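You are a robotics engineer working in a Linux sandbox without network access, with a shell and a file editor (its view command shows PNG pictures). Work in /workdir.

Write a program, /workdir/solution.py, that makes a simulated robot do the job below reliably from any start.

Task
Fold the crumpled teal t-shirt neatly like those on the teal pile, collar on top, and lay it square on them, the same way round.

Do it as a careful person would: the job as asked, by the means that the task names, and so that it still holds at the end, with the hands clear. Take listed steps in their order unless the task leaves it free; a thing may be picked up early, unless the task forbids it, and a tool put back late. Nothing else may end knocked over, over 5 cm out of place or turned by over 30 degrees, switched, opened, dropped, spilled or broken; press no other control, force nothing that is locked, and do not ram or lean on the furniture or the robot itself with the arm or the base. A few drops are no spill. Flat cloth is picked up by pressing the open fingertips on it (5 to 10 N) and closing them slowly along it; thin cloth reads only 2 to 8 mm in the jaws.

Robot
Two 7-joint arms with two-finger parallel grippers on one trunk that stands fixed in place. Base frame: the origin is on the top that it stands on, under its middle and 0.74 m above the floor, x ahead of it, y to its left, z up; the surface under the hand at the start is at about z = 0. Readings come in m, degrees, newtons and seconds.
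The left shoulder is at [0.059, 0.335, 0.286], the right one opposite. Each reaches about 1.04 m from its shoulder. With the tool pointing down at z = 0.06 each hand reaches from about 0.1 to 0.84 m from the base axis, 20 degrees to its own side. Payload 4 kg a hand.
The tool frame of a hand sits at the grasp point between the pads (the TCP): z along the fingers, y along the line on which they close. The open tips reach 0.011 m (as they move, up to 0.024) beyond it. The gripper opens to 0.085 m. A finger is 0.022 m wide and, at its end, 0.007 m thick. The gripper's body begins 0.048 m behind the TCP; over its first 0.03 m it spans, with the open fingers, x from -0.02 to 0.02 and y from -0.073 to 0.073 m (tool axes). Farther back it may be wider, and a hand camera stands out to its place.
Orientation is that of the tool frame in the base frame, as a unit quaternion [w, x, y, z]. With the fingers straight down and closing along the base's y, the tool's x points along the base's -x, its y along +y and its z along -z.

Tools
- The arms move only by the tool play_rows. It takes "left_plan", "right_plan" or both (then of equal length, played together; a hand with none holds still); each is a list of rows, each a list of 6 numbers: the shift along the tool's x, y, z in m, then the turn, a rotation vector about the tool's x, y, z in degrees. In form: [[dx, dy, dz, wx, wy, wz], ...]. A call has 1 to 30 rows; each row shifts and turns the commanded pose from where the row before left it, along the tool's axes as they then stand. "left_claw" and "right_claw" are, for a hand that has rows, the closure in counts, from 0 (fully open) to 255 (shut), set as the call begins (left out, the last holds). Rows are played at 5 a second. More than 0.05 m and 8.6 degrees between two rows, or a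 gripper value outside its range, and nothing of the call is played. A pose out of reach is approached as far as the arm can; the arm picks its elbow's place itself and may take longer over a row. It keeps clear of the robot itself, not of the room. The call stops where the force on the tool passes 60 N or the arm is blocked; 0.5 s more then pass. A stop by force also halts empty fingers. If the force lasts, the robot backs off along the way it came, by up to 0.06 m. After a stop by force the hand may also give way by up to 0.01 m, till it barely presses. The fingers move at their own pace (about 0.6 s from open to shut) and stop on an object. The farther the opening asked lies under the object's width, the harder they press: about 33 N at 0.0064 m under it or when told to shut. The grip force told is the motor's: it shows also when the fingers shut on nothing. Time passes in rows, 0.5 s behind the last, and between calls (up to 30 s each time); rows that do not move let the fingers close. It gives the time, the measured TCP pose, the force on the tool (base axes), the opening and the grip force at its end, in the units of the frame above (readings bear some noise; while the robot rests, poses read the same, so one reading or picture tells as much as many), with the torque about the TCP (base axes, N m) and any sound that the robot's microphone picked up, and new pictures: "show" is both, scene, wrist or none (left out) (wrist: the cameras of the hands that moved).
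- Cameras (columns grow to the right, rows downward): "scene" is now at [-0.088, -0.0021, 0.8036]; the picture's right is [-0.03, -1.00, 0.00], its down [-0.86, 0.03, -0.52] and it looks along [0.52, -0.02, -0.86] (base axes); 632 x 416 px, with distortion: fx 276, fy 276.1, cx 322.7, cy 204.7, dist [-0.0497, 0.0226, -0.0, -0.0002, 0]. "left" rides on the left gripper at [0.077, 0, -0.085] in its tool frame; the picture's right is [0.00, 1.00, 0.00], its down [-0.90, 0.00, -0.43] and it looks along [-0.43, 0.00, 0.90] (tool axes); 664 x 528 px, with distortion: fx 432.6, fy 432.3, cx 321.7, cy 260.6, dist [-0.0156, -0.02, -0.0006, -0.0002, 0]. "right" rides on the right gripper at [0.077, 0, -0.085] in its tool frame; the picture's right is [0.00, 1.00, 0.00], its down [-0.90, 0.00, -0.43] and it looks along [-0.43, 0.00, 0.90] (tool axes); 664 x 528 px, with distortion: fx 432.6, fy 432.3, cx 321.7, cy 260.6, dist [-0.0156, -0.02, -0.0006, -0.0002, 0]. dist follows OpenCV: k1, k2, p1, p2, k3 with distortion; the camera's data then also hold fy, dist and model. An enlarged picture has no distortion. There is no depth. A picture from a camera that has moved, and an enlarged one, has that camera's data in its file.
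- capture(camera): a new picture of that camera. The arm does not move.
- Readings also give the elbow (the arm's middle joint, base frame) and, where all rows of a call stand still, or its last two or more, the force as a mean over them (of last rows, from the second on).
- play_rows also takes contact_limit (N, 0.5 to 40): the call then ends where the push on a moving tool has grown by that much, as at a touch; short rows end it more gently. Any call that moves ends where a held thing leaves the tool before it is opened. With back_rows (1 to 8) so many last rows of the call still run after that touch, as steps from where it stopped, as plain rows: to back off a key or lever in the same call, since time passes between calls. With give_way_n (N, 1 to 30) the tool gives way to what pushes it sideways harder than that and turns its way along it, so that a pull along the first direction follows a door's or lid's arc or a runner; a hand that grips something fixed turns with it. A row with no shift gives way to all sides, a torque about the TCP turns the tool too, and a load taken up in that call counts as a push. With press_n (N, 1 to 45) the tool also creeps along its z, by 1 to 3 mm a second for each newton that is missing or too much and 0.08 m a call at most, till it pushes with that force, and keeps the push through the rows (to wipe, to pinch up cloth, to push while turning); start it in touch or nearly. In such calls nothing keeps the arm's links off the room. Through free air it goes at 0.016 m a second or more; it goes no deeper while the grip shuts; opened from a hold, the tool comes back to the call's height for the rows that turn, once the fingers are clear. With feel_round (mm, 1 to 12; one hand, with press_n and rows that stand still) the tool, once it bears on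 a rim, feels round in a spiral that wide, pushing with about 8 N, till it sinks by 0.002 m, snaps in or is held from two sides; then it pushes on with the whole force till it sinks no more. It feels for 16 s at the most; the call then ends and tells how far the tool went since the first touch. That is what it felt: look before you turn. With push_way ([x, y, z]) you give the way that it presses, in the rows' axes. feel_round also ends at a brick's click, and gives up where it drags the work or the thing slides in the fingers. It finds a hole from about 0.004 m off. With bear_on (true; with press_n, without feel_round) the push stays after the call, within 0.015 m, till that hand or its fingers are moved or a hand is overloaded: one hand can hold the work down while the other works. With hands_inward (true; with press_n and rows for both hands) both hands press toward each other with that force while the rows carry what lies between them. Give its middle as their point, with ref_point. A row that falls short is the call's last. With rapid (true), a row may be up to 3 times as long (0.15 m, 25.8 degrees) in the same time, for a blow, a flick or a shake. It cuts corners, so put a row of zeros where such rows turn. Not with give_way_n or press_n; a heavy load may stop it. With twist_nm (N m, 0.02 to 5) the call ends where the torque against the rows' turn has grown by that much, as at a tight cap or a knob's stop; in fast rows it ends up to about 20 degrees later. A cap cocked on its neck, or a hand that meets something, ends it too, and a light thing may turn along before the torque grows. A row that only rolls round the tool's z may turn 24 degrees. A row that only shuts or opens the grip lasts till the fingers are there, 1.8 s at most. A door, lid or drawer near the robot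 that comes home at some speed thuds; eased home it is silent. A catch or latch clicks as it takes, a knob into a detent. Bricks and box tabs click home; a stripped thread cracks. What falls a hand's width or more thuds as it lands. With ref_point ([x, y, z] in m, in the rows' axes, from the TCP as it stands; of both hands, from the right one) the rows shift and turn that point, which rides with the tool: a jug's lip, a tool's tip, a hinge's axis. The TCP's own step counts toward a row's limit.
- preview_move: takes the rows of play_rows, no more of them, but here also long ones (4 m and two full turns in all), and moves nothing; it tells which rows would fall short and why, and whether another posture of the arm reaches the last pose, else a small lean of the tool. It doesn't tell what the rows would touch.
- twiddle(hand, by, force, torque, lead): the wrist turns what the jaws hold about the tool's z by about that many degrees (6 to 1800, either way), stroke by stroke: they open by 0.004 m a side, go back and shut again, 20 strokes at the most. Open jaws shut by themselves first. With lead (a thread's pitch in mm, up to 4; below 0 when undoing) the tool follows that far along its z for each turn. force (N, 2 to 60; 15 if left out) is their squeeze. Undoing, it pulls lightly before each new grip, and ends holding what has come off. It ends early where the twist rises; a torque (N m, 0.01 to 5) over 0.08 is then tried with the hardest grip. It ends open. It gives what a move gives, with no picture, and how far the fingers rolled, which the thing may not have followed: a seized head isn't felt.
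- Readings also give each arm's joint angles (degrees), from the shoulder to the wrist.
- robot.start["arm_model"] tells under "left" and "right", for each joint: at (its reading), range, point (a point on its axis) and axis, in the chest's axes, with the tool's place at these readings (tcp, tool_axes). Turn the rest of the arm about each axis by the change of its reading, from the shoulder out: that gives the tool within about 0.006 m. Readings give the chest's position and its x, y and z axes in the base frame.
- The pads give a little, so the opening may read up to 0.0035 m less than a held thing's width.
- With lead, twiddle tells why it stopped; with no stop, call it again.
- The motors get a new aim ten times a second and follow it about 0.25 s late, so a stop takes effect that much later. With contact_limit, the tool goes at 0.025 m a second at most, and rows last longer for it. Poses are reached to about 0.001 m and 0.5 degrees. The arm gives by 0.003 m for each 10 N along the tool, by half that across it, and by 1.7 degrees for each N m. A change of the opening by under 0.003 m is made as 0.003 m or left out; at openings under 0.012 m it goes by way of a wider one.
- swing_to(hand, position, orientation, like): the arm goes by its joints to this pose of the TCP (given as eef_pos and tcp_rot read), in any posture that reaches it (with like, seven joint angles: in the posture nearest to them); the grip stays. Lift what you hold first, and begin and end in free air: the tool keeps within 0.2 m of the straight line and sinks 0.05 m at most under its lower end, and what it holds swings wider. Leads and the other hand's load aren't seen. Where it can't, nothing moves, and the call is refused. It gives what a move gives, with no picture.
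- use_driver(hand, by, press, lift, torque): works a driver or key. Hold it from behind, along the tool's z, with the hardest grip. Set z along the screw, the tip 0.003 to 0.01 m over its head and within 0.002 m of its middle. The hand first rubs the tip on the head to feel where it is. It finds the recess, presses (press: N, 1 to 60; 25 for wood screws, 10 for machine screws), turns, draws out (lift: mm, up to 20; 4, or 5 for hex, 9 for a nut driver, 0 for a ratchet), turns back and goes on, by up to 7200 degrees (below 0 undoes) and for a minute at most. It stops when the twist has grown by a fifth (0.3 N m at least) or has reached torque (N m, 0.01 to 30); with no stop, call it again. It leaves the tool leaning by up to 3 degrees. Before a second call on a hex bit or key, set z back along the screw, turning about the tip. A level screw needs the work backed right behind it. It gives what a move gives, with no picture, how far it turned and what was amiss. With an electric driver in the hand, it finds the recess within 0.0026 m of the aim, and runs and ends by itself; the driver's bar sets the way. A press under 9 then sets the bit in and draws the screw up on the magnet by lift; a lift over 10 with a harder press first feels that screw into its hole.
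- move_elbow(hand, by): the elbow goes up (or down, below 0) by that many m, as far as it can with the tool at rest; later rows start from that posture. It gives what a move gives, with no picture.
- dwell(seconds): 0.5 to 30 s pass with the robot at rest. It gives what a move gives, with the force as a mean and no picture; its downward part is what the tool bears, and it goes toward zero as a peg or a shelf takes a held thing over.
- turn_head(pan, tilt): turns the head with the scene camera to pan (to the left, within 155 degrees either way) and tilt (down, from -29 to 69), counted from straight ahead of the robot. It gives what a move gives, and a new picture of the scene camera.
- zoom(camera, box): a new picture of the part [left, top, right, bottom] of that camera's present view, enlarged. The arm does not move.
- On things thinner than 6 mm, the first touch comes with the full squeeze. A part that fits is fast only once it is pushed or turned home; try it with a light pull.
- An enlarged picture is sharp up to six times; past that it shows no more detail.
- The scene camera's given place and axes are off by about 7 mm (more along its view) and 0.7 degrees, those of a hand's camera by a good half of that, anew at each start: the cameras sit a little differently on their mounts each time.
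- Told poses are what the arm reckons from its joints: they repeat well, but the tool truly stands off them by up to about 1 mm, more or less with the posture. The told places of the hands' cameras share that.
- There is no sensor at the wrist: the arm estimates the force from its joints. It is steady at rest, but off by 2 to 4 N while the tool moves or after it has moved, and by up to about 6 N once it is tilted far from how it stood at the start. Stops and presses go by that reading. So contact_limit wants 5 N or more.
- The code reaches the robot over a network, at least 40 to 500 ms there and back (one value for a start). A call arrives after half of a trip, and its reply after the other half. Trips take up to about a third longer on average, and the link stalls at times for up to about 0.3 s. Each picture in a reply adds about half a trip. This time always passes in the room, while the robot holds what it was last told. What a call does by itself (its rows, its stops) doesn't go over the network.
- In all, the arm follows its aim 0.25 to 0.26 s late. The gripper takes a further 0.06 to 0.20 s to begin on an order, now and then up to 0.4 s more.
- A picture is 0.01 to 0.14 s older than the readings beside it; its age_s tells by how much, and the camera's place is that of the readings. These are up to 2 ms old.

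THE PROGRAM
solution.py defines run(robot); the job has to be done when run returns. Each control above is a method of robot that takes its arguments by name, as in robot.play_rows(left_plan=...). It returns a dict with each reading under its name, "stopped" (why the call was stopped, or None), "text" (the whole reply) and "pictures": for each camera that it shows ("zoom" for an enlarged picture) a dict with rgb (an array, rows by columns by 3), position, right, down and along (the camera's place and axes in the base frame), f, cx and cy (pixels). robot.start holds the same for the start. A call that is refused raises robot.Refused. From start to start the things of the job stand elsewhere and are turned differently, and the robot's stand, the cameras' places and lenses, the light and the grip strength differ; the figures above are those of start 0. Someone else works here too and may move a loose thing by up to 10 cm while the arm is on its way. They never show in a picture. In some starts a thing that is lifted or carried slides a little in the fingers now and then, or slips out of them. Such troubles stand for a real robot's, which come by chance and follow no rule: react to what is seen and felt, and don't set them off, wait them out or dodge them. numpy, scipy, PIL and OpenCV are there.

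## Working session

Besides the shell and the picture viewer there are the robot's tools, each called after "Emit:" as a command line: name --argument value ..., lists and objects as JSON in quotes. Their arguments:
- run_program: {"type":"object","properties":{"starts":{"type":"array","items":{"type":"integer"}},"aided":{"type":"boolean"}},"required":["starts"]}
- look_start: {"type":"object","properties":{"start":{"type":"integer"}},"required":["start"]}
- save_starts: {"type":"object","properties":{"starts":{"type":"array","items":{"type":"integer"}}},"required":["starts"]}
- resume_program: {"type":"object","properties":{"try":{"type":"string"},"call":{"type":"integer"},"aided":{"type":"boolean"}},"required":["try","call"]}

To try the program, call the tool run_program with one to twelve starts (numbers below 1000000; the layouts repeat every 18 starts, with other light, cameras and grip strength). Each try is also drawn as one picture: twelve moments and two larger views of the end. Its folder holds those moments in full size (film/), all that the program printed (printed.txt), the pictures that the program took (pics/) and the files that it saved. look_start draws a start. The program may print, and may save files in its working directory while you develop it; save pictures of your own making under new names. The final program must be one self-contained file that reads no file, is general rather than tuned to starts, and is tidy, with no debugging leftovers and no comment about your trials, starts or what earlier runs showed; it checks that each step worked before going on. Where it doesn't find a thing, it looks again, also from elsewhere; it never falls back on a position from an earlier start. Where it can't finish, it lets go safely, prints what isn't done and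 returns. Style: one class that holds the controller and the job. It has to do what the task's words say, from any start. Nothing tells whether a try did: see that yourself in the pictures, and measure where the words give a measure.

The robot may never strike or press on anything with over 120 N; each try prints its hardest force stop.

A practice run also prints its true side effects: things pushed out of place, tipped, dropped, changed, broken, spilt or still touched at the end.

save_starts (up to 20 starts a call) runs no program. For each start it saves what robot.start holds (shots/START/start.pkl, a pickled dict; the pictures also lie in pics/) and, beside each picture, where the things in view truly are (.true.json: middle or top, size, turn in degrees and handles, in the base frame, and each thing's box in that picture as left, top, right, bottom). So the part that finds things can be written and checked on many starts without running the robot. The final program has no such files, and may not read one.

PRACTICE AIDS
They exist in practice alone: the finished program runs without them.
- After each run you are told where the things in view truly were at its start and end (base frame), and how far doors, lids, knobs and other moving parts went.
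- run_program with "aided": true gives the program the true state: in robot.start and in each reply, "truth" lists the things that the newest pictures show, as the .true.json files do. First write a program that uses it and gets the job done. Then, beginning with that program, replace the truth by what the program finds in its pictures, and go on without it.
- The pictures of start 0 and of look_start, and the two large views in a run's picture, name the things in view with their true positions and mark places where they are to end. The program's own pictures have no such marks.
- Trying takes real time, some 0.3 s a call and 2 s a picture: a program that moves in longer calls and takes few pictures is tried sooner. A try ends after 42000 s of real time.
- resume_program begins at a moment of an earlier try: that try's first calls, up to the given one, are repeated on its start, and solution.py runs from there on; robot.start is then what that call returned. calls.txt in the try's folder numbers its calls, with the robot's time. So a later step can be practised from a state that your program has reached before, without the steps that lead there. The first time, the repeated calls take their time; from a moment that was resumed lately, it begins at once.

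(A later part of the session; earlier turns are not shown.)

```bash
cd /workdir; cat src/p3_arm.py
```

```text
# ---------------------------------------------------------------- arms

def tool_axes(poses):
    """The tool's x, y and z axes, as columns, for any number of poses."""
    poses = np.asarray(poses, float)
    flat = poses.reshape(-1, 6)
    turn = Rotation.from_rotvec(np.radians(flat[:, 3:4] - 180) * [0, 0, 1])
    lean = Rotation.from_rotvec(at_height(-left_of(np.radians(flat[:, 4:])), 0.0))
    return ((lean * turn).as_matrix() * [-1, 1, -1]).reshape(poses.shape[:-1] + (3, 3))


def read_pose(reply, hand, near):
    """The measured pose of a hand, with the azimuth that is closest to near."""
    axes = Rotation.from_quat(np.roll(reply[f'{hand}_tcp_rot'], -1)).as_matrix()
    lean = np.degrees(np.arccos(np.clip(-axes[2, 2], -1, 1))) * unit(axes[:2, 2])
    level = tool_axes([0, 0, 0, 0, *lean])
    azimuth = np.degrees(np.arctan2(-axes[:, 0] @ level[:, 1], axes[:, 0] @ level[:, 0]))
    return np.r_[reply[f'{hand}_eef_pos'] + TIP * axes[:, 2], near + wrapped(azimuth - near), lean]


def rows_between(poses):
    """The rows of play_rows that lead through these poses."""
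    axes = tool_axes(poses)
    tcp = np.asarray(poses)[:, :3] - TIP * axes[..., 2]
    shifts = np.einsum('nij,ni->nj', axes[:-1], np.diff(tcp, axis=0))
    turns = Rotation.from_matrix(np.einsum('nij,nik->njk', axes[:-1], axes[1:])).as_rotvec(degrees=True)
    return np.hstack([shifts, turns]).tolist()


def gap(first, second):
    """The least free distance between two sets of balls."""
    (a, a_radii), (b, b_radii) = first, second
    squares = (a * a).sum(-1)[..., :, None] + (b * b).sum(-1)[..., None, :] - 2 * a @ np.swapaxes(b, -1, -2)
    return (np.sqrt(np.maximum(squares, 0)) - a_radii[:, None] - b_radii).min((-1, -2))


def posture(hand, poses):
    """The balls round an arm at these poses, and its margins (m) to its limits, the trunk and the table."""
    poses = np.asarray(poses, float)
    axes, shoulder = tool_axes(poses), SHOULDER[hand]
    wrist = poses[..., :3] - HAND * axes[..., 2]
    reach, way = distance(wrist, shoulder), unit(wrist - shoulder)
    span = np.clip(reach, 0.15, 0.73)[..., None]
    foot = (UPPER_ARM ** 2 - FOREARM ** 2 + span ** 2) / (2 * span)
    elbow = shoulder + foot * way + np.sqrt(UPPER_ARM ** 2 - foot ** 2) * unit([0, 0, 1] - way * way[..., 2:])
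    bend = np.degrees(np.arccos(np.clip((unit(wrist - elbow) * axes[..., 2]).sum(-1), -1, 1)))
    links = [wrist + share * (elbow - wrist) for share in (0.25, 0.5, 0.75, 1.0)]
    links += [elbow + share * (shoulder - elbow) for share in (0.25, 0.5, 0.75)]
    centres = np.concatenate([poses[..., None, :3] + HAND_BALLS[:, :3] @ np.swapaxes(axes, -1, -2), np.stack(links, -2)], -2)
    radii = np.r_[HAND_BALLS[:, 3], 0.05, 0.05, 0.055, 0.065, 0.055, 0.055, 0.055]
    margins = [0.722 - reach, reach - 0.245, 0.002 * (114 - bend), 0.002 * (170 - abs(poses[..., 3] - bearing(way))),
               gap((centres[..., :-3, :], radii[:-3]), (TRUNK_BALLS[:, :3], TRUNK_BALLS[:, 3])),
               (centres[..., 3:, 2] - radii[3:]).min(-1), 0.5 * (elbow[..., 0] + 0.18), 0.5 * (0.64 - abs(elbow[..., 1]))]
    return (centres, radii), np.stack(margins, -1)


def hardship(margins):
    return 4 * (np.maximum(1 - margins / COMFORT, 0) ** 2).sum(-1)


def eased(wanted, give):
    """Turns and leans the wanted poses of both hands as far as reach and clearance ask for.

    wanted and give hold an array for each hand. give tells, for each pose, the degrees of azimuth, of lean toward
    the camera's side and of lean across it that cost one point. Returns the poses, their cost and their least margin.
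    """
    def varied(hand, change):
        azimuth = wanted[hand][..., 3:4] + change[..., :1]
        side = heading(azimuth[..., 0])
        lean = wanted[hand][..., 4:] + change[..., 1:2] * side + change[..., 2:] * left_of(side)
        return np.concatenate([np.broadcast_to(wanted[hand][..., :3], change.shape), azimuth, lean], -1)

    changes = {hand: np.zeros(give[hand].shape) for hand in HANDS}
    poses = dict(wanted)
    steps = np.vstack([np.zeros(3), np.eye(3), -np.eye(3)]).reshape((7,) + (1,) * (give['left'].ndim - 1) + (3,))
    for size in (12, 12, 12, 8, 6, 3, 3):
        for hand, other in (HANDS, HANDS[::-1]):
            tried = changes[hand] + size * steps
            balls, margins = posture(hand, varied(hand, tried))
            apart = gap(balls, posture(other, poses[other])[0])[..., None]
            cost = hardship(margins) + hardship(apart) + ((tried / give[hand]) ** 2).sum(-1)
            changes[hand] = np.take_along_axis(tried, cost.argmin(0)[None, ..., None], 0)[0]
            poses[hand] = varied(hand, changes[hand])
    (left, left_margins), (right, right_margins) = (posture(hand, poses[hand]) for hand in HANDS)
    margins = np.concatenate([left_margins, right_margins, gap(left, right)[..., None]], -1)
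    cost = hardship(margins) + sum(((changes[hand] / give[hand]) ** 2).sum(-1) for hand in HANDS)
    return poses, cost, margins.min(-1)


def plans(choices, give, resting, regrip=False, least=-0.004):
    """Feasible plans for these choices, the easiest first.

    A choice is (tracks by hand, extra cost); a hand without a track stays at its resting pose.
    With regrip a hand may take its track with the camera on either side.
    """
    options = []
    for number, (tracks, extra) in enumerate(choices):
        sides = []
        for hand, track in tracks.items():
            twist = track[:, 3] - bearing(track[:, :2] - SHOULDER[hand][:2])
            turns = sorted(np.arange(-720, 721, 180), key=lambda turn: abs(twist + turn).max())[:2] if regrip else [0]
            sides.append([track + [0, 0, 0, turn, 0, 0] for turn in turns])
        options += [(number, dict(zip(tracks, picked)), extra) for picked in itertools.product(*sides)]
    give = np.asarray(give, float)
    wanted = {hand: np.array([tracks.get(hand, np.tile(resting[hand], (len(give), 1))) for _, tracks, _ in options]) for hand in HANDS}
    gives = {hand: np.array([give if hand in tracks else np.full_like(give, RIGID) for _, tracks, _ in options]) for hand in HANDS}
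    poses, cost, margin = eased(wanted, gives)
    found = []
    for k, (number, tracks, extra) in enumerate(options):
        turning = sum(abs(poses[hand][k, 0, 3] - resting[hand][3]) + abs(poses[hand][k, -1, 3]) for hand in tracks)
        if margin[k].min() > least:
            found.append(SimpleNamespace(tracks={hand: poses[hand][k] for hand in tracks}, choice=number,
                                         cost=cost[k].mean() + 0.3 * cost[k].max() + extra + turning / 900))
    return sorted(found, key=lambda plan: plan.cost)


def awkwardness(hand, poses):
    """A quick guess at how hard it is for a hand to bring its fingertips to these places."""
    points, z = poses[..., :2], poses[..., 2]
    radius = distance(points, SHOULDER[hand][:2])
    excess = [(0.3 - 0.4 * z - radius) / 0.06, (radius - 0.7 + 0.1 * z) / 0.05, (0.14 - distance(points, [0.01, 0])) / 0.03,
              (0.17 - distance(points, SHOULDER[hand][:2] * [1, -1])) / 0.03, (0.05 - points[..., 0]) / 0.05]
    return (np.maximum(excess, 0) ** 2).sum(0)


# ---------------------------------------------------------------- tracks
# A track is the row of poses that one hand goes through. Most are laid out in a frame of the cloth, whose first
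# axis runs from the held edge toward the cloth that trails it (from hem to collar), and then placed on the table.

def spot(points, origin, angle):
    """Points of a frame at this origin and angle, in the base frame."""
    points = np.asarray(points, float)
    return origin + points[..., :1] * heading(angle) + points[..., 1:] * left_of(heading(angle))


def placed(tracks, origin, angle):
    """Tracks of a frame at this origin and angle, in the base frame."""
    tracks = np.asarray(tracks, float)
    return np.concatenate([spot(tracks[..., :2], origin, angle), tracks[..., 2:4] + [0, angle], spot(tracks[..., 4:], 0, angle)], -1)


def either_way(tracks):
    """The ways to give one or two tracks to the hands."""
    return [dict(zip(hands, tracks)) for hands in itertools.permutations(HANDS, len(tracks))]


def in_rows(start, ways, step):
    """The poses, one a row, that lead each hand from its start through its poses in ways."""
    legs = np.array([[start[hand], *way] for hand, way in ways.items()], float)
    rows = [legs[:, :0]]
    for begin, end in zip(legs.swapaxes(0, 1)[:-1], legs.swapaxes(0, 1)[1:]):
        lean = distance(end[:, 4:], begin[:, 4:])
        shift = distance(end[:, :3], begin[:, :3]) + TIP * np.radians(lean)
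        turn = np.hypot(abs(end - begin)[:, 3] + 0.4 * lean, lean)
        count = int(np.ceil(max(shift.max() / step, turn.max() / ROW_TURN, 1) - 1e-6))
        rows.append(np.linspace(begin, end, count + 1, axis=1)[:, 1:])
    return dict(zip(ways, np.concatenate(rows, 1)))


def withdrawn(track):
    """The track with two more poses, which take the opened fingers out of the cloth and above it."""
    back = np.array(track[-1], float)
    back[:3] += [0, 0, 0.005] - 0.035 * tool_axes(back)[:, 2]
    return np.vstack([track, back, back * [1, 1, 1, 1, 0.4, 0.4] + [0, 0, 0.07, 0, 0, 0]])


def lay_track(depth, offset, lean):
    """Lays hanging cloth down by drawing it over the table, to the frame's origin."""
    way = [(depth + 0.02, depth + 0.035, 0), (depth, depth, 0), (depth - 0.12, depth - 0.08, 0),
           (depth / 2 - 0.03, depth / 2, 0.3), (0.06, 0.08, 0.8), (0, 0.012, 1)]
    return withdrawn([[along, offset, z, 0, share * lean, 0] for along, z, share in way])


def fold_track(start, end, closing, lean, rise, low):
    """Carries the cloth at start over the fold line that lies halfway to end."""
    start, end = np.asarray(start, float), np.asarray(end, float)
    back, height = unit(start - end), rise * distance(start, end) / 2
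    way = [(0, 0, 0), (0.05, 0.2, 0), (0.25, 0.72, 0.1), (0.5, 1, 0.4), (0.75, 0.7, 0.8), (0.95, 0.2, 1), (1, 0, 1)]
    return withdrawn([[*(start + share * (end - start)), low + up * height, closing + 90, *(leaning * lean * back)]
                      for share, up, leaning in way])


def swing_tracks(start, end, heights):
    """Tracks that carry the line between the hands from the poses start to the places end, turning them with it."""
    lines = [poses['left'][:2] - poses['right'][:2] for poses in (start, end)]
    middles = [(poses['left'][:2] + poses['right'][:2]) / 2 for poses in (start, end)]
    turn, share = wrapped(bearing(lines[1]) - bearing(lines[0])), np.linspace(0, 1, len(heights))[:, None]
    spans = np.linalg.norm(lines, axis=1)
    line = heading(bearing(lines[0]) + turn * share[:, 0]) * (spans[0] + share * (spans[1] - spans[0]))
    middle = middles[0] + share * (middles[1] - middles[0])
    return {hand: np.hstack([middle + SIDE[hand] * line / 2, np.c_[heights], start[hand][3] + turn * share, 0 * line])
            for hand in HANDS}


def orbit(hand, start, end, count):
    """Poses from start to end, both left out, that go round the hand's shoulder."""
    ends = np.array([start, end], float)
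    arms = ends[:, :2] - SHOULDER[hand][:2]
    ends[:, 0], ends[:, 1] = np.linalg.norm(arms, axis=1), bearing(arms)
    poses = np.linspace(*ends, count + 2)[1:-1]
    poses[:, :2] = SHOULDER[hand][:2] + np.maximum(poses[:, :1], 0.24) * heading(poses[:, 1])
    return poses
```

```bash
cd /workdir; sed -n 1,270p src/p4_class.py
```

```text
class ShirtFolder:
    """The controller and the job. A step that goes wrong raises RuntimeError; the job then lets go and looks again."""

    V = dict(hem=(0, 0.032, 0.014, 35), side=(90, 0.036, 25, 0.7), sleeve=(0.022, 0.012), up=(0, 0.04, 25),
             carry=(0, 0.06, 0.012, 45))

    def __init__(self, robot):
        self.robot = robot
        self.reply = robot.start
        self.mounts = {name: np.zeros(6) for name in ('scene', *HANDS)}
        self.pose = {}
        for hand in HANDS:
            forearm = bearing(np.subtract(self.reply[f'{hand}_eef_pos'], self.reply[f'{hand}_elbow']))
            self.pose[hand] = read_pose(self.reply, hand, forearm - SIDE[hand] * self.reply[f'{hand}_joint angles'][6])
        self.holding = set()
        self.scene = self.table = self.room = self.pile = self.hub = self.expected = self.places = None
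        self.collar_angle = None
        self.draws = 0

    # ------------------------------------------------------------ moving

    def move(self, ways, step=0.048, opening=None, **options):
        """Plays the rows that lead each hand through its poses; tells whether a touch ended them."""
        if opening is not None:
            options.update({f'{hand}_claw': round(255 * (1 - opening / FULL_OPENING)) for hand in ways})
        ahead = in_rows(self.pose, ways, step)
        while count := min(30, len(next(iter(ahead.values())))):
            rows = {f'{hand}_plan': rows_between([self.pose[hand], *poses[:count]]) for hand, poses in ahead.items()}
            self.reply = self.robot.play_rows(**rows, **options)
            if not self.reply['stopped'] and 'out of reach' not in self.reply['text']:
                self.pose.update({hand: poses[count - 1] for hand, poses in ahead.items()})
                ahead = {hand: poses[count:] for hand, poses in ahead.items()}
                continue
            self.read_poses(ways)
            if self.reply['stopped']:
                if 'contact_limit' in options:
                    return True
                raise RuntimeError(self.reply['stopped'])
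            scale = [1, 1, 1, 0.002, 0.002, 0.002]
            reached = sum(distance(poses[:count] * scale, self.pose[hand] * scale) for hand, poses in ahead.items()).argmin()
            ahead = in_rows(self.pose, {hand: poses[reached + 2:] for hand, poses in ahead.items()}, step)
        if max(distance(self.pose[hand][:3], way[-1][:3]) for hand, way in ways.items()) > 0.025:
            raise RuntimeError('a hand fell short of its pose')
        return False

    def read_poses(self, hands):
        self.pose.update({hand: read_pose(self.reply, hand, self.pose[hand][3]) for hand in hands})

    def set_jaws(self, hands, opening):
        self.move({hand: [self.pose[hand]] for hand in hands}, opening=opening)

    def travel(self, goals, least=-0.004, opening=None):
        """Takes empty hands to their goals, together or one after the other; False if there is no clear way."""
        orders = [[list(goals)]] + [[[hand] for hand in order] for order in itertools.permutations(goals) if len(goals) > 1]
        for order in orders:
            at, legs = dict(self.pose), []
            for hands in order:
                arches = {hand: orbit(hand, at[hand], goals[hand], 6) for hand in hands}
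                for arch in arches.values():
                    arch[:, 2] = np.maximum(arch[:, 2], 0.12)
                found = plans([(arches, 0)], [CARRYING] * 6, at, least=least)
                if not found:
                    break
                legs.append({hand: [*found[0].tracks[hand], goals[hand]] for hand in hands})
                at.update({hand: goals[hand] for hand in hands})
            else:
                for leg in legs:
                    self.move(leg, opening=opening)
                return True
        return False

    def go(self, goals, opening=None):
        if not any(self.travel(goals, least, opening) for least in (0.005, -0.01, -0.04, -0.1)):
            raise RuntimeError('there is no clear way for the hands')

    def park(self):
        """Takes the hands out of the scene camera's view of the work."""
        goals = {hand: PARK[hand] + [0, 0, 0, np.clip(self.pose[hand][3], -100, 100), 0, 0] for hand in HANDS
                 if distance(self.pose[hand][:3], PARK[hand][:3]) > 0.01}
        if goals:
            self.go(goals)
            self.read_poses(goals)

    def let_go(self):
        """Lowers what the hands hold onto the table, opens them and parks them."""
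        if self.holding:
            hands = list(self.holding)
            self.holding.clear()
            if max(self.pose[hand][2] for hand in hands) > 0.09:
                over = self.hub - np.mean([self.pose[hand][:2] for hand in hands], 0)
                tracks = {hand: np.array([[*(self.pose[hand][:2] + over), z, self.pose[hand][3], 0, 0]
                                          for z in (max(self.pose[hand][2], 0.2), 0.07)]) for hand in hands}
                for plan in plans([(tracks, 0)], [CARRYING] * 2, self.pose)[:1]:
                    self.move(plan.tracks)
            self.set_jaws(hands, 0.05)
        low = {hand: [pose + [0, 0, 0.12 - pose[2], 0, 0, 0]] for hand, pose in self.pose.items() if pose[2] < 0.1}
        if low:
            self.move(low)
        self.park()

    # ------------------------------------------------------------ holding cloth

    def pinch(self, choices, give, opening, shape, layers=2, base=0.0):
        """Pinches the cloth at the start of the easiest of these choices of tracks, and returns the plan."""
        for plan in plans(choices, give, self.pose, regrip=True):
            if self.travel({hand: track[0] + [0, 0, 0.07, 0, 0, 0] for hand, track in plan.tracks.items()}, opening=opening):
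                break
        else:
            raise RuntimeError('the hands cannot reach the cloth there')
        if shape and self.has_moved(shape):
            raise RuntimeError('the shirt has been moved')
        ways = {}
        for hand, track in plan.tracks.items():
            low = base - 0.0043 + 0.7 * LAYER * layers + 0.011 * np.sin(np.radians(np.linalg.norm(track[0, 4:])))
            ways[hand] = [np.r_[track[0, :2], low + above, track[0, 3:]] for above in (0.025, 0.006, 0)]
        self.move(ways)
        self.holding |= set(ways)
        self.set_jaws(ways, 0)
        self.check_hold()
        return plan

    def check_hold(self):
        if any(self.reply[f'{hand}_opening'] < 0.0009 for hand in self.holding):
            raise RuntimeError('a hand has no cloth')

    def carry(self, tracks, step=0.045):
        self.move(tracks, step)
        self.check_hold()

    def set_down(self, tracks, opening, step=0.045):
        """Carries the cloth along withdrawn tracks, lets go of it and parks."""
        self.carry({hand: track[:-2] for hand, track in tracks.items()}, step)
        self.set_jaws(tracks, opening)
        self.holding.clear()
        self.move({hand: track[-2:] for hand, track in tracks.items()})
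        self.park()

    # ------------------------------------------------------------ looking

    def capture(self, camera):
        return remounted(self.robot.capture(camera=camera)['pictures'][camera], self.mounts[camera])

    def aim_head(self, pan):
        self.reply = self.robot.turn_head(pan=pan, tilt=62)
        self.scene = self.reply['pictures']['scene']

    def zoom(self, points):
        """An enlarged scene picture that shows these points."""
        pixels = project(self.scene, points)
        size = np.array(self.scene['rgb'].shape[1::-1]) - 1
        box = np.r_[np.clip(pixels.min(0), 0, size - 40), np.clip(pixels.max(0), 40, size)]
        return remounted(self.robot.zoom(camera='scene', box=[int(v) for v in box])['pictures']['zoom'], self.mounts['scene'])

    def zoom_round(self, centre, radius):
        return self.zoom(at_height(centre + radius * heading(np.arange(0, 360, 45)), 0.0))

    def look_down(self, point):
        """A picture from a hand's camera straight above this point."""
        choices = []
        for hand, turn in itertools.product(HANDS, range(-135, 180, 45)):
            azimuth = bearing(point - SHOULDER[hand][:2]) + turn
            pose = np.r_[point, 0.47, azimuth, 17 * heading(azimuth)]
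            pose[:3] -= tool_axes(pose) @ [0.077, 0, -0.085 - TIP]
            choices.append(({hand: pose[None]}, 0))
        for plan in plans(choices, [(RIGID, 4, 4)], self.pose):
            (hand, track), = plan.tracks.items()
            if self.travel({hand: track[0]}, opening=FULL_OPENING):
                return self.capture(hand)
        raise RuntimeError('no camera gets above that place')

    def other_views(self):
        """Pictures of the table from further places, for a thing that has not been found."""
        for pan in (45, -45):
            self.aim_head(pan)
            picture = self.capture('scene')
            self.aim_head(0)
            yield picture
        for point in ([0.3, 0.55], [0.3, -0.55], [0.3, 0.15], [0.3, -0.15]):
            if sample(self.table, point):
                picture = self.look_down(np.array(point))
                self.park()
                yield picture

    def shapes_in(self, picture, z, least=0.008, beside_pile=False):
        """The teal things that a picture shows on the table, taken to lie at height z; the largest first."""
        image = top_view(picture, z)
        unseen = morph(image.max(-1) == 0, cv2.MORPH_DILATE, 0.005)
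        if beside_pile:
            corners = np.vstack([at_height(self.pile.corners, height) for height in (0, self.pile.top)]) - picture['position']
            hidden = picture['position'] + corners * (z - picture['position'][2]) / corners[:, 2:]
            image[morph(filled(hidden[:, :2]), cv2.MORPH_DILATE, 0.012)] = 0
        shapes = [shape_of(mask, image) for mask in cloth_patches(image, least) if (mask & self.table).sum() > 0.5 * mask.sum()]
        for shape in shapes:
            shape.z, shape.whole = z, not (shape.mask & unseen).any()
        return shapes

    def find_shirt(self, z=0.004):
        def pictures():
            yield self.zoom_round(self.expected, 0.33)
            yield self.zoom_round(self.hub, 0.7)
            yield from self.other_views()

        for picture in pictures():
            for shirt in self.shapes_in(picture, z, beside_pile=True)[:1]:
                if not shirt.whole or picture['f'] < 450:
                    shirt = (self.shapes_in(self.zoom_round(shirt.centre, 0.38), z, beside_pile=True) or [shirt])[0]
                self.expected = shirt.centre
                return shirt
        raise RuntimeError('the shirt is nowhere in sight')

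    def has_moved(self, shape):
        """Whether cloth now shows where this shape had none."""
        now = self.shapes_in(self.zoom_round(shape.centre, 0.33), shape.z, 0.002, beside_pile=True)
        before = morph(shape.mask, cv2.MORPH_DILATE, 0.006)
        return sum((other.mask & ~before).sum() for other in now) * CELL ** 2 > 0.0007

    # ------------------------------------------------------------ getting to know the table

    def calibrate(self):
        """Finds how the cameras sit on their mounts, from views of the table's grain; returns those views."""
        views = []
        first = {hand: np.sign(self.pose[hand][3]) for hand in HANDS}
        for x, y, turn, lean in ((0.41, 0.24, 65, 0), (0.42, 0.22, 0, 15), (0.38, 0.25, -65, 0)):
            self.go({hand: np.array([x, y * SIDE[hand], 0.33, turn * first[hand], lean, 0]) for hand in HANDS}, FULL_OPENING)
            views += [(hand, self.capture(hand)) for hand in HANDS]
        self.park()
        views += [('scene', self.zoom_round([0.3, y], 0.3)) for y in (0.18, -0.18)]
        self.mounts, agreeing = mount_errors(views[::-1])
        if agreeing < 20:
            print('The cameras could hardly be checked against each other.')
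        return [remounted(picture, self.mounts[name]) for name, picture in views]

    def survey(self):
        self.aim_head(0)
        views = self.calibrate()
        overview = self.capture('scene')
        image = top_view(overview)
        cloth = np.any([np.zeros(SHAPE, bool), *cloth_patches(image, 0.002)], 0)
        labels = ndimage.label(morph(wood_mask(image) | morph(cloth, cv2.MORPH_DILATE, 0.012), cv2.MORPH_CLOSE, 0.015))[0]
        seen = ndimage.binary_fill_holes(labels == np.bincount(labels[labels > 0]).argmax())
        self.table = filled(cell_points(np.argwhere(seen)[::20]))
        self.find_pile(itertools.chain([overview], views, self.other_views()))
        self.park()
        self.plan_places(seen)
        self.expected = self.hub

    def find_pile(self, pictures):
        tried = []
        for picture in pictures:
            for shape in sorted(self.shapes_in(picture, 0.03, 0.002), key=lambda shape: -shape.printed):
                if all(distance(shape.centre, point) > 0.15 for point in tried) and shape.printed > 0.0002:
                    tried.append(shape.centre)
                    if self.measure_pile(shape.centre):
                        return
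        raise RuntimeError('the pile is nowhere in sight')

    def measure_pile(self, guess):
        """Measures the pile near this point from above; False if what lies there is none."""
        top, rays = self.pile.top if self.pile else 0.04, []
        for _ in range(4):
            point = guess if rays or self.pile else guess + 0.07 * unit(self.pose['left'][:2] + self.pose['right'][:2] - 2 * guess)
            picture = self.look_down(point)
            shapes = [shape for shape in self.shapes_in(picture, top - 0.008) if distance(shape.centre, guess) < 0.17]
            if not shapes:
                return False
            shape = max(shapes, key=lambda shape: shape.printed)
            if shape.printed < 0.0003:
                return False
            rays.append((picture['position'], at_height(shape.marks.mean(0), shape.z)))
```

```bash
cd /workdir; sed -n 270,520p src/p4_class.py
```

```text
            rays.append((picture['position'], at_height(shape.marks.mean(0), shape.z)))
            guess = box_round(shape.edge)[0]
            if distance(point, guess) < 0.03 and shape.whole:
                break
        if not self.pile and distance(rays[0][0], rays[-1][0]) > 0.04:
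            top = np.clip(crossing([rays[0], rays[-1]])[2], 0.015, 0.12)
            shape = min(self.shapes_in(picture, top - 0.008), key=lambda shape: distance(shape.centre, guess))
        centre, length, width, angle = box_round(shape.edge)
        if shape.area < 0.86 * length * width or not 0.15 < length < 0.3:
            return False
        mark = shape.marks.mean(0)
        angle += 180 * ((mark - centre) @ heading(angle) > 0)
        self.pile = SimpleNamespace(centre=centre, length=length, width=width, angle=angle, top=top, mark=mark,
                                    origin=centre - length / 2 * heading(angle),
                                    corners=spot(np.array([[1, 1], [1, -1], [-1, -1], [-1, 1]]) * [length / 2, width / 2], centre, angle))
        return True

    def plan_places(self, seen):
        """Works out where on the free table each way of laying the shirt leaves the next steps within reach."""
        free = seen & ~morph(filled(self.pile.corners), cv2.MORPH_DILATE, 0.01)
        for x, y, radius in ((0.06, 0.33, 0.06), (0.06, -0.33, 0.06), (0.0, 0.0, 0.05), (0.04, 0.0, 0.04)):
            free &= ~filled([x, y] + radius * heading(np.arange(0, 360, 20)))
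        self.room = CELL * (ndimage.distance_transform_edt(free) - ndimage.distance_transform_edt(~free))

        def pair(*points):
            return np.array([[[*point, 0, 0, 0, 0]] for point in points], float)

        def mirrored(points):
            return np.vstack([points, np.multiply(points, [1, -1])])

        hanging = np.array([[[0, y, z, 0, 0, 0] for z in (0.1, 0.4)] for y in (0.2, -0.2)])
        self.hub = self.ranked_places(mirrored([[-0.13, 0.1], [0.13, 0.1], [0, 0.22]]), [hanging], [0])[0].origin
        self.places = {
            'line': self.ranked_places(mirrored([[0, 0.03], [0.25, 0.1], [0.44, 0.13], [0.48, 0.04]]),
                                       [lay_track(LINE_DEPTH, 0, 0)[None, :-2], pair((0, 0), (0.43, 0.08)), pair((0, 0), (0.43, -0.08))]),
            'spread': self.ranked_places(mirrored([[-0.06, 0], [-0.02, 0.24], [0.14, 0.18], [0.3, 0.16], [0.3, 0]]),
                                         [np.array([lay_track(SPREAD_DEPTH, y, 0)[:-2] for y in (0.21, -0.21)]), pair((0.27, 0.14), (0.27, -0.14))])}
        flat = mirrored([[-0.015, 0.16], [-0.015, 0.05], [0.12, 0.16], [0.23, 0.19], SLEEVE_TIP - [0.015, 0], [0.38, 0.14], [0.405, 0.05]])
        sleeve, corner = SLEEVE_TIP - [0.015, 0.005], np.array([-0.014, HEM_WIDTH / 2])
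        moves = [np.array([lay_track(HEM_DEPTH, y, self.V['hem'][3]) for y in (0.145, -0.145)]),
                 self.side_tracks([corner, sleeve], 1), self.side_tracks([corner * [1, -1], sleeve * [1, -1]], -1),
                 self.hem_tracks([-0.014, -0.014], 0.19)]
        self.places['flat'] = self.ranked_places(flat, moves)[:14]
        for place in self.places['flat']:
            for tracks in moves[1:]:
                found = plans([(way, 0) for way in either_way(placed(tracks, place.origin, place.angle))], FOLDING, PARK, regrip=True)
                place.cost += found[0].cost if found else 30

    def ranked_places(self, footprint, moves, angles=range(-180, 180, 15)):
        """The best origin at each angle for a footprint that must lie free and moves that must be easy, best first."""
        grid = np.stack(np.meshgrid(np.arange(0, 0.66, 0.0125), np.arange(-0.66, 0.66, 0.0125)), -1).reshape(-1, 2)
        places = []
        for angle in angles:
            crowding = (np.maximum(1 - sample(self.room, spot(footprint, grid[:, None], angle)) / 0.03, 0) ** 2).sum(1)
            keep = np.argsort(crowding)[:800]
            cost = crowding[keep]
            for tracks in moves:
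                poses = placed(tracks, 0, angle)[:, None] + np.c_[grid[keep], np.zeros((len(keep), 4))][:, None]
                cost = cost + np.min([sum(awkwardness(hand, track).mean(-1) for hand, track in way.items())
                                      for way in either_way(poses)], 0)
            cost = cost + (distance(spot(footprint.mean(0), grid[keep], angle), [0.33, 0]) / 0.3) ** 2
            places.append(SimpleNamespace(origin=grid[keep[cost.argmin()]], angle=angle, cost=cost.min()))
        return sorted(places, key=lambda place: place.cost)

    # ------------------------------------------------------------ spreading the shirt

    def draw_out(self, shirt):
        """Takes the cloth by a tip, draws it out in a line and spreads it between that tip and the far one."""
        tips = sorted(corners(shirt.edge, least=25), key=lambda tip: -distance(tip.point, shirt.centre))[:3]
        choices, places = [], []
        for (rank, tip), hand in itertools.product(enumerate(tips), HANDS):
            other = HANDS[hand == 'left']
            start = np.r_[tip.point + 0.018 * tip.inward, 0, bearing(tip.inward), 0, 0]
            lays = [(place, placed(lay_track(LINE_DEPTH, 0, 0)[:-2], place.origin, place.angle)) for place in self.places['line']]
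            costs = [place.cost + awkwardness(hand, lay).mean() + awkwardness(other, lay[1] * [1, 1, 0, 1, 1, 1])
                     + 8 * max(0, SIDE[hand] * heading(place.angle)[1] + 0.5) for place, lay in lays]
            for k in np.argsort(costs)[:2]:
                place, lay = lays[k]
                lay[:, 3], lay[-1, 2] = start[3], 0.025
                rise = [start + share * (lay[0] - start) + [0, 0, 0.06, 0, 0, 0] for share in (0.2, 0.6)]
                choices.append(({hand: np.vstack([start, rise, lay])}, costs[k] + 5 * ((rank - self.draws) % len(tips))))
                places.append(place)
        self.draws += 1
        plan = self.pinch(choices, [GRABBING] + [DANGLING] * 8, 0.045, shirt)
        (hand, track), = plan.tracks.items()
        other = HANDS[hand == 'left']
        clear = PARK[other] + [0, 0, 0, self.pose[other][3], 0, 0]
        self.carry({hand: track[1:]})
        self.expected = spot([0.22, 0], places[plan.choice].origin, places[plan.choice].angle)
        self.take_far_tip(hand, other)
        self.hang(SPREAD_DEPTH, stretch=True)
        self.lay('spread', SPREAD_DEPTH, (1, -1), 0)

    def take_far_tip(self, hand, other):
        refused = []
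        while True:
            line = self.find_shirt()
            farthest = distance(line.edge, self.pose[hand][:2]).max()
            tips = [tip for tip in corners(line.edge, 0.02, 35) if distance(tip.point, self.pose[hand][:2]) > farthest - 0.08]
            if not tips:
                raise RuntimeError('the cloth shows no far tip')
            choices = [({other: np.r_[tip.point + 0.013 * tip.inward, 0, bearing(tip.inward) + 90, 0, 0][None]},
                        self.tip_cost(tip, farthest - distance(tip.point, self.pose[hand][:2]))
                        + 20 * sum(distance(tip.point, point) < 0.04 for point in refused)) for tip in tips]
            plan = self.pinch(choices, [GRABBING], 0.034, line)
            if self.reply[f'{other}_opening'] < 0.0055 or len(refused) == 2:
                return
            refused.append(tips[plan.choice].point)
            self.set_jaws([other], 0.034)
            self.holding.discard(other)
            self.move({other: [self.pose[other] + [0, 0, 0.1, 0, 0, 0]]})
            self.go({other: PARK[other] + [0, 0, 0, np.clip(self.pose[other][3], -100, 100), 0, 0]})

    def tip_cost(self, tip, shortfall):
        return shortfall / 0.02 - tip.turn / 8

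    def pinch_pair(self, grips, give, opening, shape):
        """Pinches two (point, closing angle) grips so that the hands can then hold the cloth up side by side."""
        choices = []
        for way in either_way([np.r_[point, 0, closing + 90, 0, 0] for point, closing in grips]):
            span = distance(way['left'][:2], way['right'][:2])
            turn = wrapped(bearing(way['left'][:2] - way['right'][:2]) - 90)
            choices.append((swing_tracks(way, self.side_by_side(span), [0, 0.18, 0.3, 0.35]), (turn / 90) ** 2))
        self.pinch(choices, [give] + [CARRYING] * 3, opening, shape)

    def side_by_side(self, span):
        return {hand: self.hub + [0, SIDE[hand] * span / 2] for hand in HANDS}

    def span(self):
        return distance(self.pose['left'][:2], self.pose['right'][:2])

    def hang(self, depth, stretch):
        """Holds the cloth up between the hands, over the middle of the free table."""
        high = depth + 0.05
        tracks = swing_tracks(self.pose, self.side_by_side(min(self.span(), 0.4)), [0.1, 0.2, (0.2 + high) / 2 + 0.03, high, high])
        found = plans([(tracks, 0)], [CARRYING] * 5, self.pose, least=-0.012)
        if not found:
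            raise RuntimeError('the hands cannot lift the cloth from there')
        self.carry(found[0].tracks)
        if stretch:
            apart = {hand: [self.pose[hand] + [0, SIDE[hand] * (0.5 - self.span()) / 2, 0, 0, 0, 0]] for hand in HANDS}
            self.move(apart, 0.01, contact_limit=5)
            self.check_hold()

    def lay(self, kind, depth, left_sides, lean, slack=0.012):
        """Lays the hanging cloth at a place of this kind; left_sides tells on which side of it the left hand may be."""
        span = self.span() - slack
        ways = [(place, side, wrapped(place.angle - 90 + 90 * side)) for place in self.places[kind] for side in left_sides]
        ways = sorted(ways, key=lambda way: way[0].cost + (way[2] / 75) ** 4)[:6]
        choices = []
        for place, side, turn in ways:
            lays = {hand: placed(lay_track(depth, side * SIDE[hand] * span / 2, lean), place.origin, place.angle) for hand in HANDS}
            swing = swing_tracks(self.pose, {hand: lays[hand][0] for hand in HANDS}, np.linspace(self.pose['left'][2], depth + 0.04, 4))
            for hand in HANDS:
                lays[hand][:, 3] = swing[hand][-1, 3]
            choices.append(({hand: np.vstack([swing[hand][1:-1], lays[hand]]) for hand in HANDS}, place.cost))
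        found = plans(choices, [CARRYING] * 7 + [LANDING] * 3, self.pose)
        if not found:
            raise RuntimeError('there is no place to lay the cloth')
        place = ways[found[0].choice][0]
        self.expected = spot([depth / 2, 0], place.origin, place.angle)
        self.set_down(found[0].tracks, 0.035)

    def spread_by_sleeves(self, shirt, cuff):
        """Takes an open cuff and the end that lies farthest from it, which lays the hem bare."""
        far = shirt.edge[distance(shirt.edge, cuff.middle).argmax()]
        near = shirt.edge[distance(shirt.edge, far) < 0.035]
        inward = unit(near.mean(0) - far + 0.01 * unit(shirt.centre - far))
        grips = [(cuff.middle + 0.014 * cuff.inward, bearing(cuff.inward)), (far + 0.018 * inward, bearing(inward))]
        self.pinch_pair(grips, GRABBING, 0.038, shirt)
        self.hang(SPREAD_DEPTH, stretch=True)
        self.lay('spread', SPREAD_DEPTH, (1, -1), 0)

    def spread_by_hem(self, shirt, hem):
        """Holds the shirt up by the corners of its hem and lays it out flat on its front."""
        skew, opening, inset, lean = self.V['hem']
        grips = [(point + inset * (hem.inward + sign * hem.across), bearing(hem.inward) - sign * skew)
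                 for point, sign in zip(hem.points, (1, -1))]
        self.pinch_pair(grips, PINCHING, opening, shirt)
        self.hang(HEM_DEPTH, stretch=False)
        self.lay('flat', HEM_DEPTH, (1,) if self.front_faces_robot() else (-1,), lean, slack=-0.005)

    def front_faces_robot(self):
        """Whether the scene camera sees the print on the shirt that hangs by its hem."""
        chest = np.array([[*(self.hub + [0, y]), z] for y, z in itertools.product((-0.11, 0.11), (0.09, 0.3))])
        picture = self.zoom(chest + [0, 0, 0])
        region = np.zeros(picture['rgb'].shape[:2], np.uint8)
        cv2.fillConvexPoly(region, cv2.convexHull(project(picture, chest).astype(np.int32)), 1)
        return (print_mask(picture['rgb']) & (region > 0)).sum() > 0.004 * region.sum()

    # ------------------------------------------------------------ folding

    def side_tracks(self, points, side):
        """Tracks, in the shirt's frame, that fold these points of its edge in over the fold line on this side."""
        closing, _, lean, rise = self.V['side']
        line = self.pile.width / 2
        grips = [np.array(point) + ([0.014, -0.013 * side] if point[0] < 0.15 else [-self.V['sleeve'][1], -self.V['sleeve'][0] * side]) for point in points]
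        return np.array([fold_track(grip, [grip[0], 2 * side * line - grip[1]], closing, lean, rise, 0.012) for grip in grips])

    def hem_tracks(self, ends, fold, middle=0.0):
        """Tracks, in the shirt's frame, that fold the hem, which ends here on the left and right, up over the fold line."""
        closing, _, lean = self.V['up']
        grips = [(end + 0.014, middle + sign * (self.pile.width / 2 - 0.027)) for end, sign in zip(ends, (1, -1))]
        return np.array([fold_track(grip, (2 * fold - grip[0], grip[1]), closing, lean, 0.75, 0.016) for grip in grips])

    def fold(self, frame, tracks, opening, layers):
        choices = [(way, 0) for way in either_way(placed(tracks, frame.origin, frame.angle))]
        plan = self.pinch(choices, FOLDING, opening, frame.shape, layers)
        self.set_down({hand: track[1:] for hand, track in plan.tracks.items()}, 0.03, 0.03)

    def fold_side(self, frame, side):
        edge = frame.edge * [1, side]
        hem, upper = edge[edge[:, 0] < 0.12], edge[edge[:, 0] > 0.2]
        points = np.array([hem[(hem @ [-1, 1]).argmax()], upper[(upper @ [0.25, 1]).argmax()]]) * [1, side]
        self.fold(frame, self.side_tracks(points, side), self.V['side'][1], 2)

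    def fold_hem(self, frame):
        ends = [np.min(frame.edge[abs(frame.edge[:, 1] - sign * (self.pile.width / 2 - 0.027)) < 0.008, 0]) for sign in (1, -1)]
        self.fold(frame, self.hem_tracks(ends, frame.length - self.pile.length), self.V['up'][1], 4)

    def put_on_pile(self, packet):
        """Hangs the folded shirt from its fold and draws it over the pile, which turns its collar to the top."""
        closing, opening, inset, lean = self.V['carry']
        pile, depth = self.pile, packet.length - inset
        high = depth + pile.top + 0.05
        lift = placed([[along, 0, z, closing + 90, 0, 0] for along, z in ((inset, 0), (0.04, 0.06), (0.12, 0.17), (0.16, high))],
                      packet.origin, packet.angle)
        end = (pile.length - packet.length) / 2 + inset
        way = [(pile.length + 0.045, high, 0), (pile.length + 0.045, depth + 0.025, 0.2), (pile.length - 0.02, depth + 0.02, 0.3),
               (pile.length / 2 - 0.025, depth / 2 + pile.top + 0.02, 0.7), (end + 0.02, pile.top + 0.043, 1), (end, pile.top + 0.016, 1)]
        put = placed(withdrawn([[along, 0, z, 0, share * lean, 0] for along, z, share in way]), pile.origin, pile.angle)
        choices = []
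        for hand, turns in itertools.product(HANDS, (-360, 0)):
            put[:, 3] = lift[0, 3] + (pile.angle + 180 - packet.angle) % 360 + turns
            choices.append(({hand: np.vstack([lift, orbit(hand, lift[-1], put[0], 3), put])}, 0))
        plan = self.pinch(choices, [(5, 18, 2)] + [(10, 25, 25)] * 6 + [(1, 20, 20)] * 4 + [(1, 15, 6)] * 2 + [LANDING] * 2, opening, packet.shape, 8)
        (hand, track), = plan.tracks.items()
        self.carry({hand: track[1:4]}, 0.035)
        self.carry({hand: track[4:8]})
        self.set_down({hand: track[8:]}, 0.05, 0.025)
```

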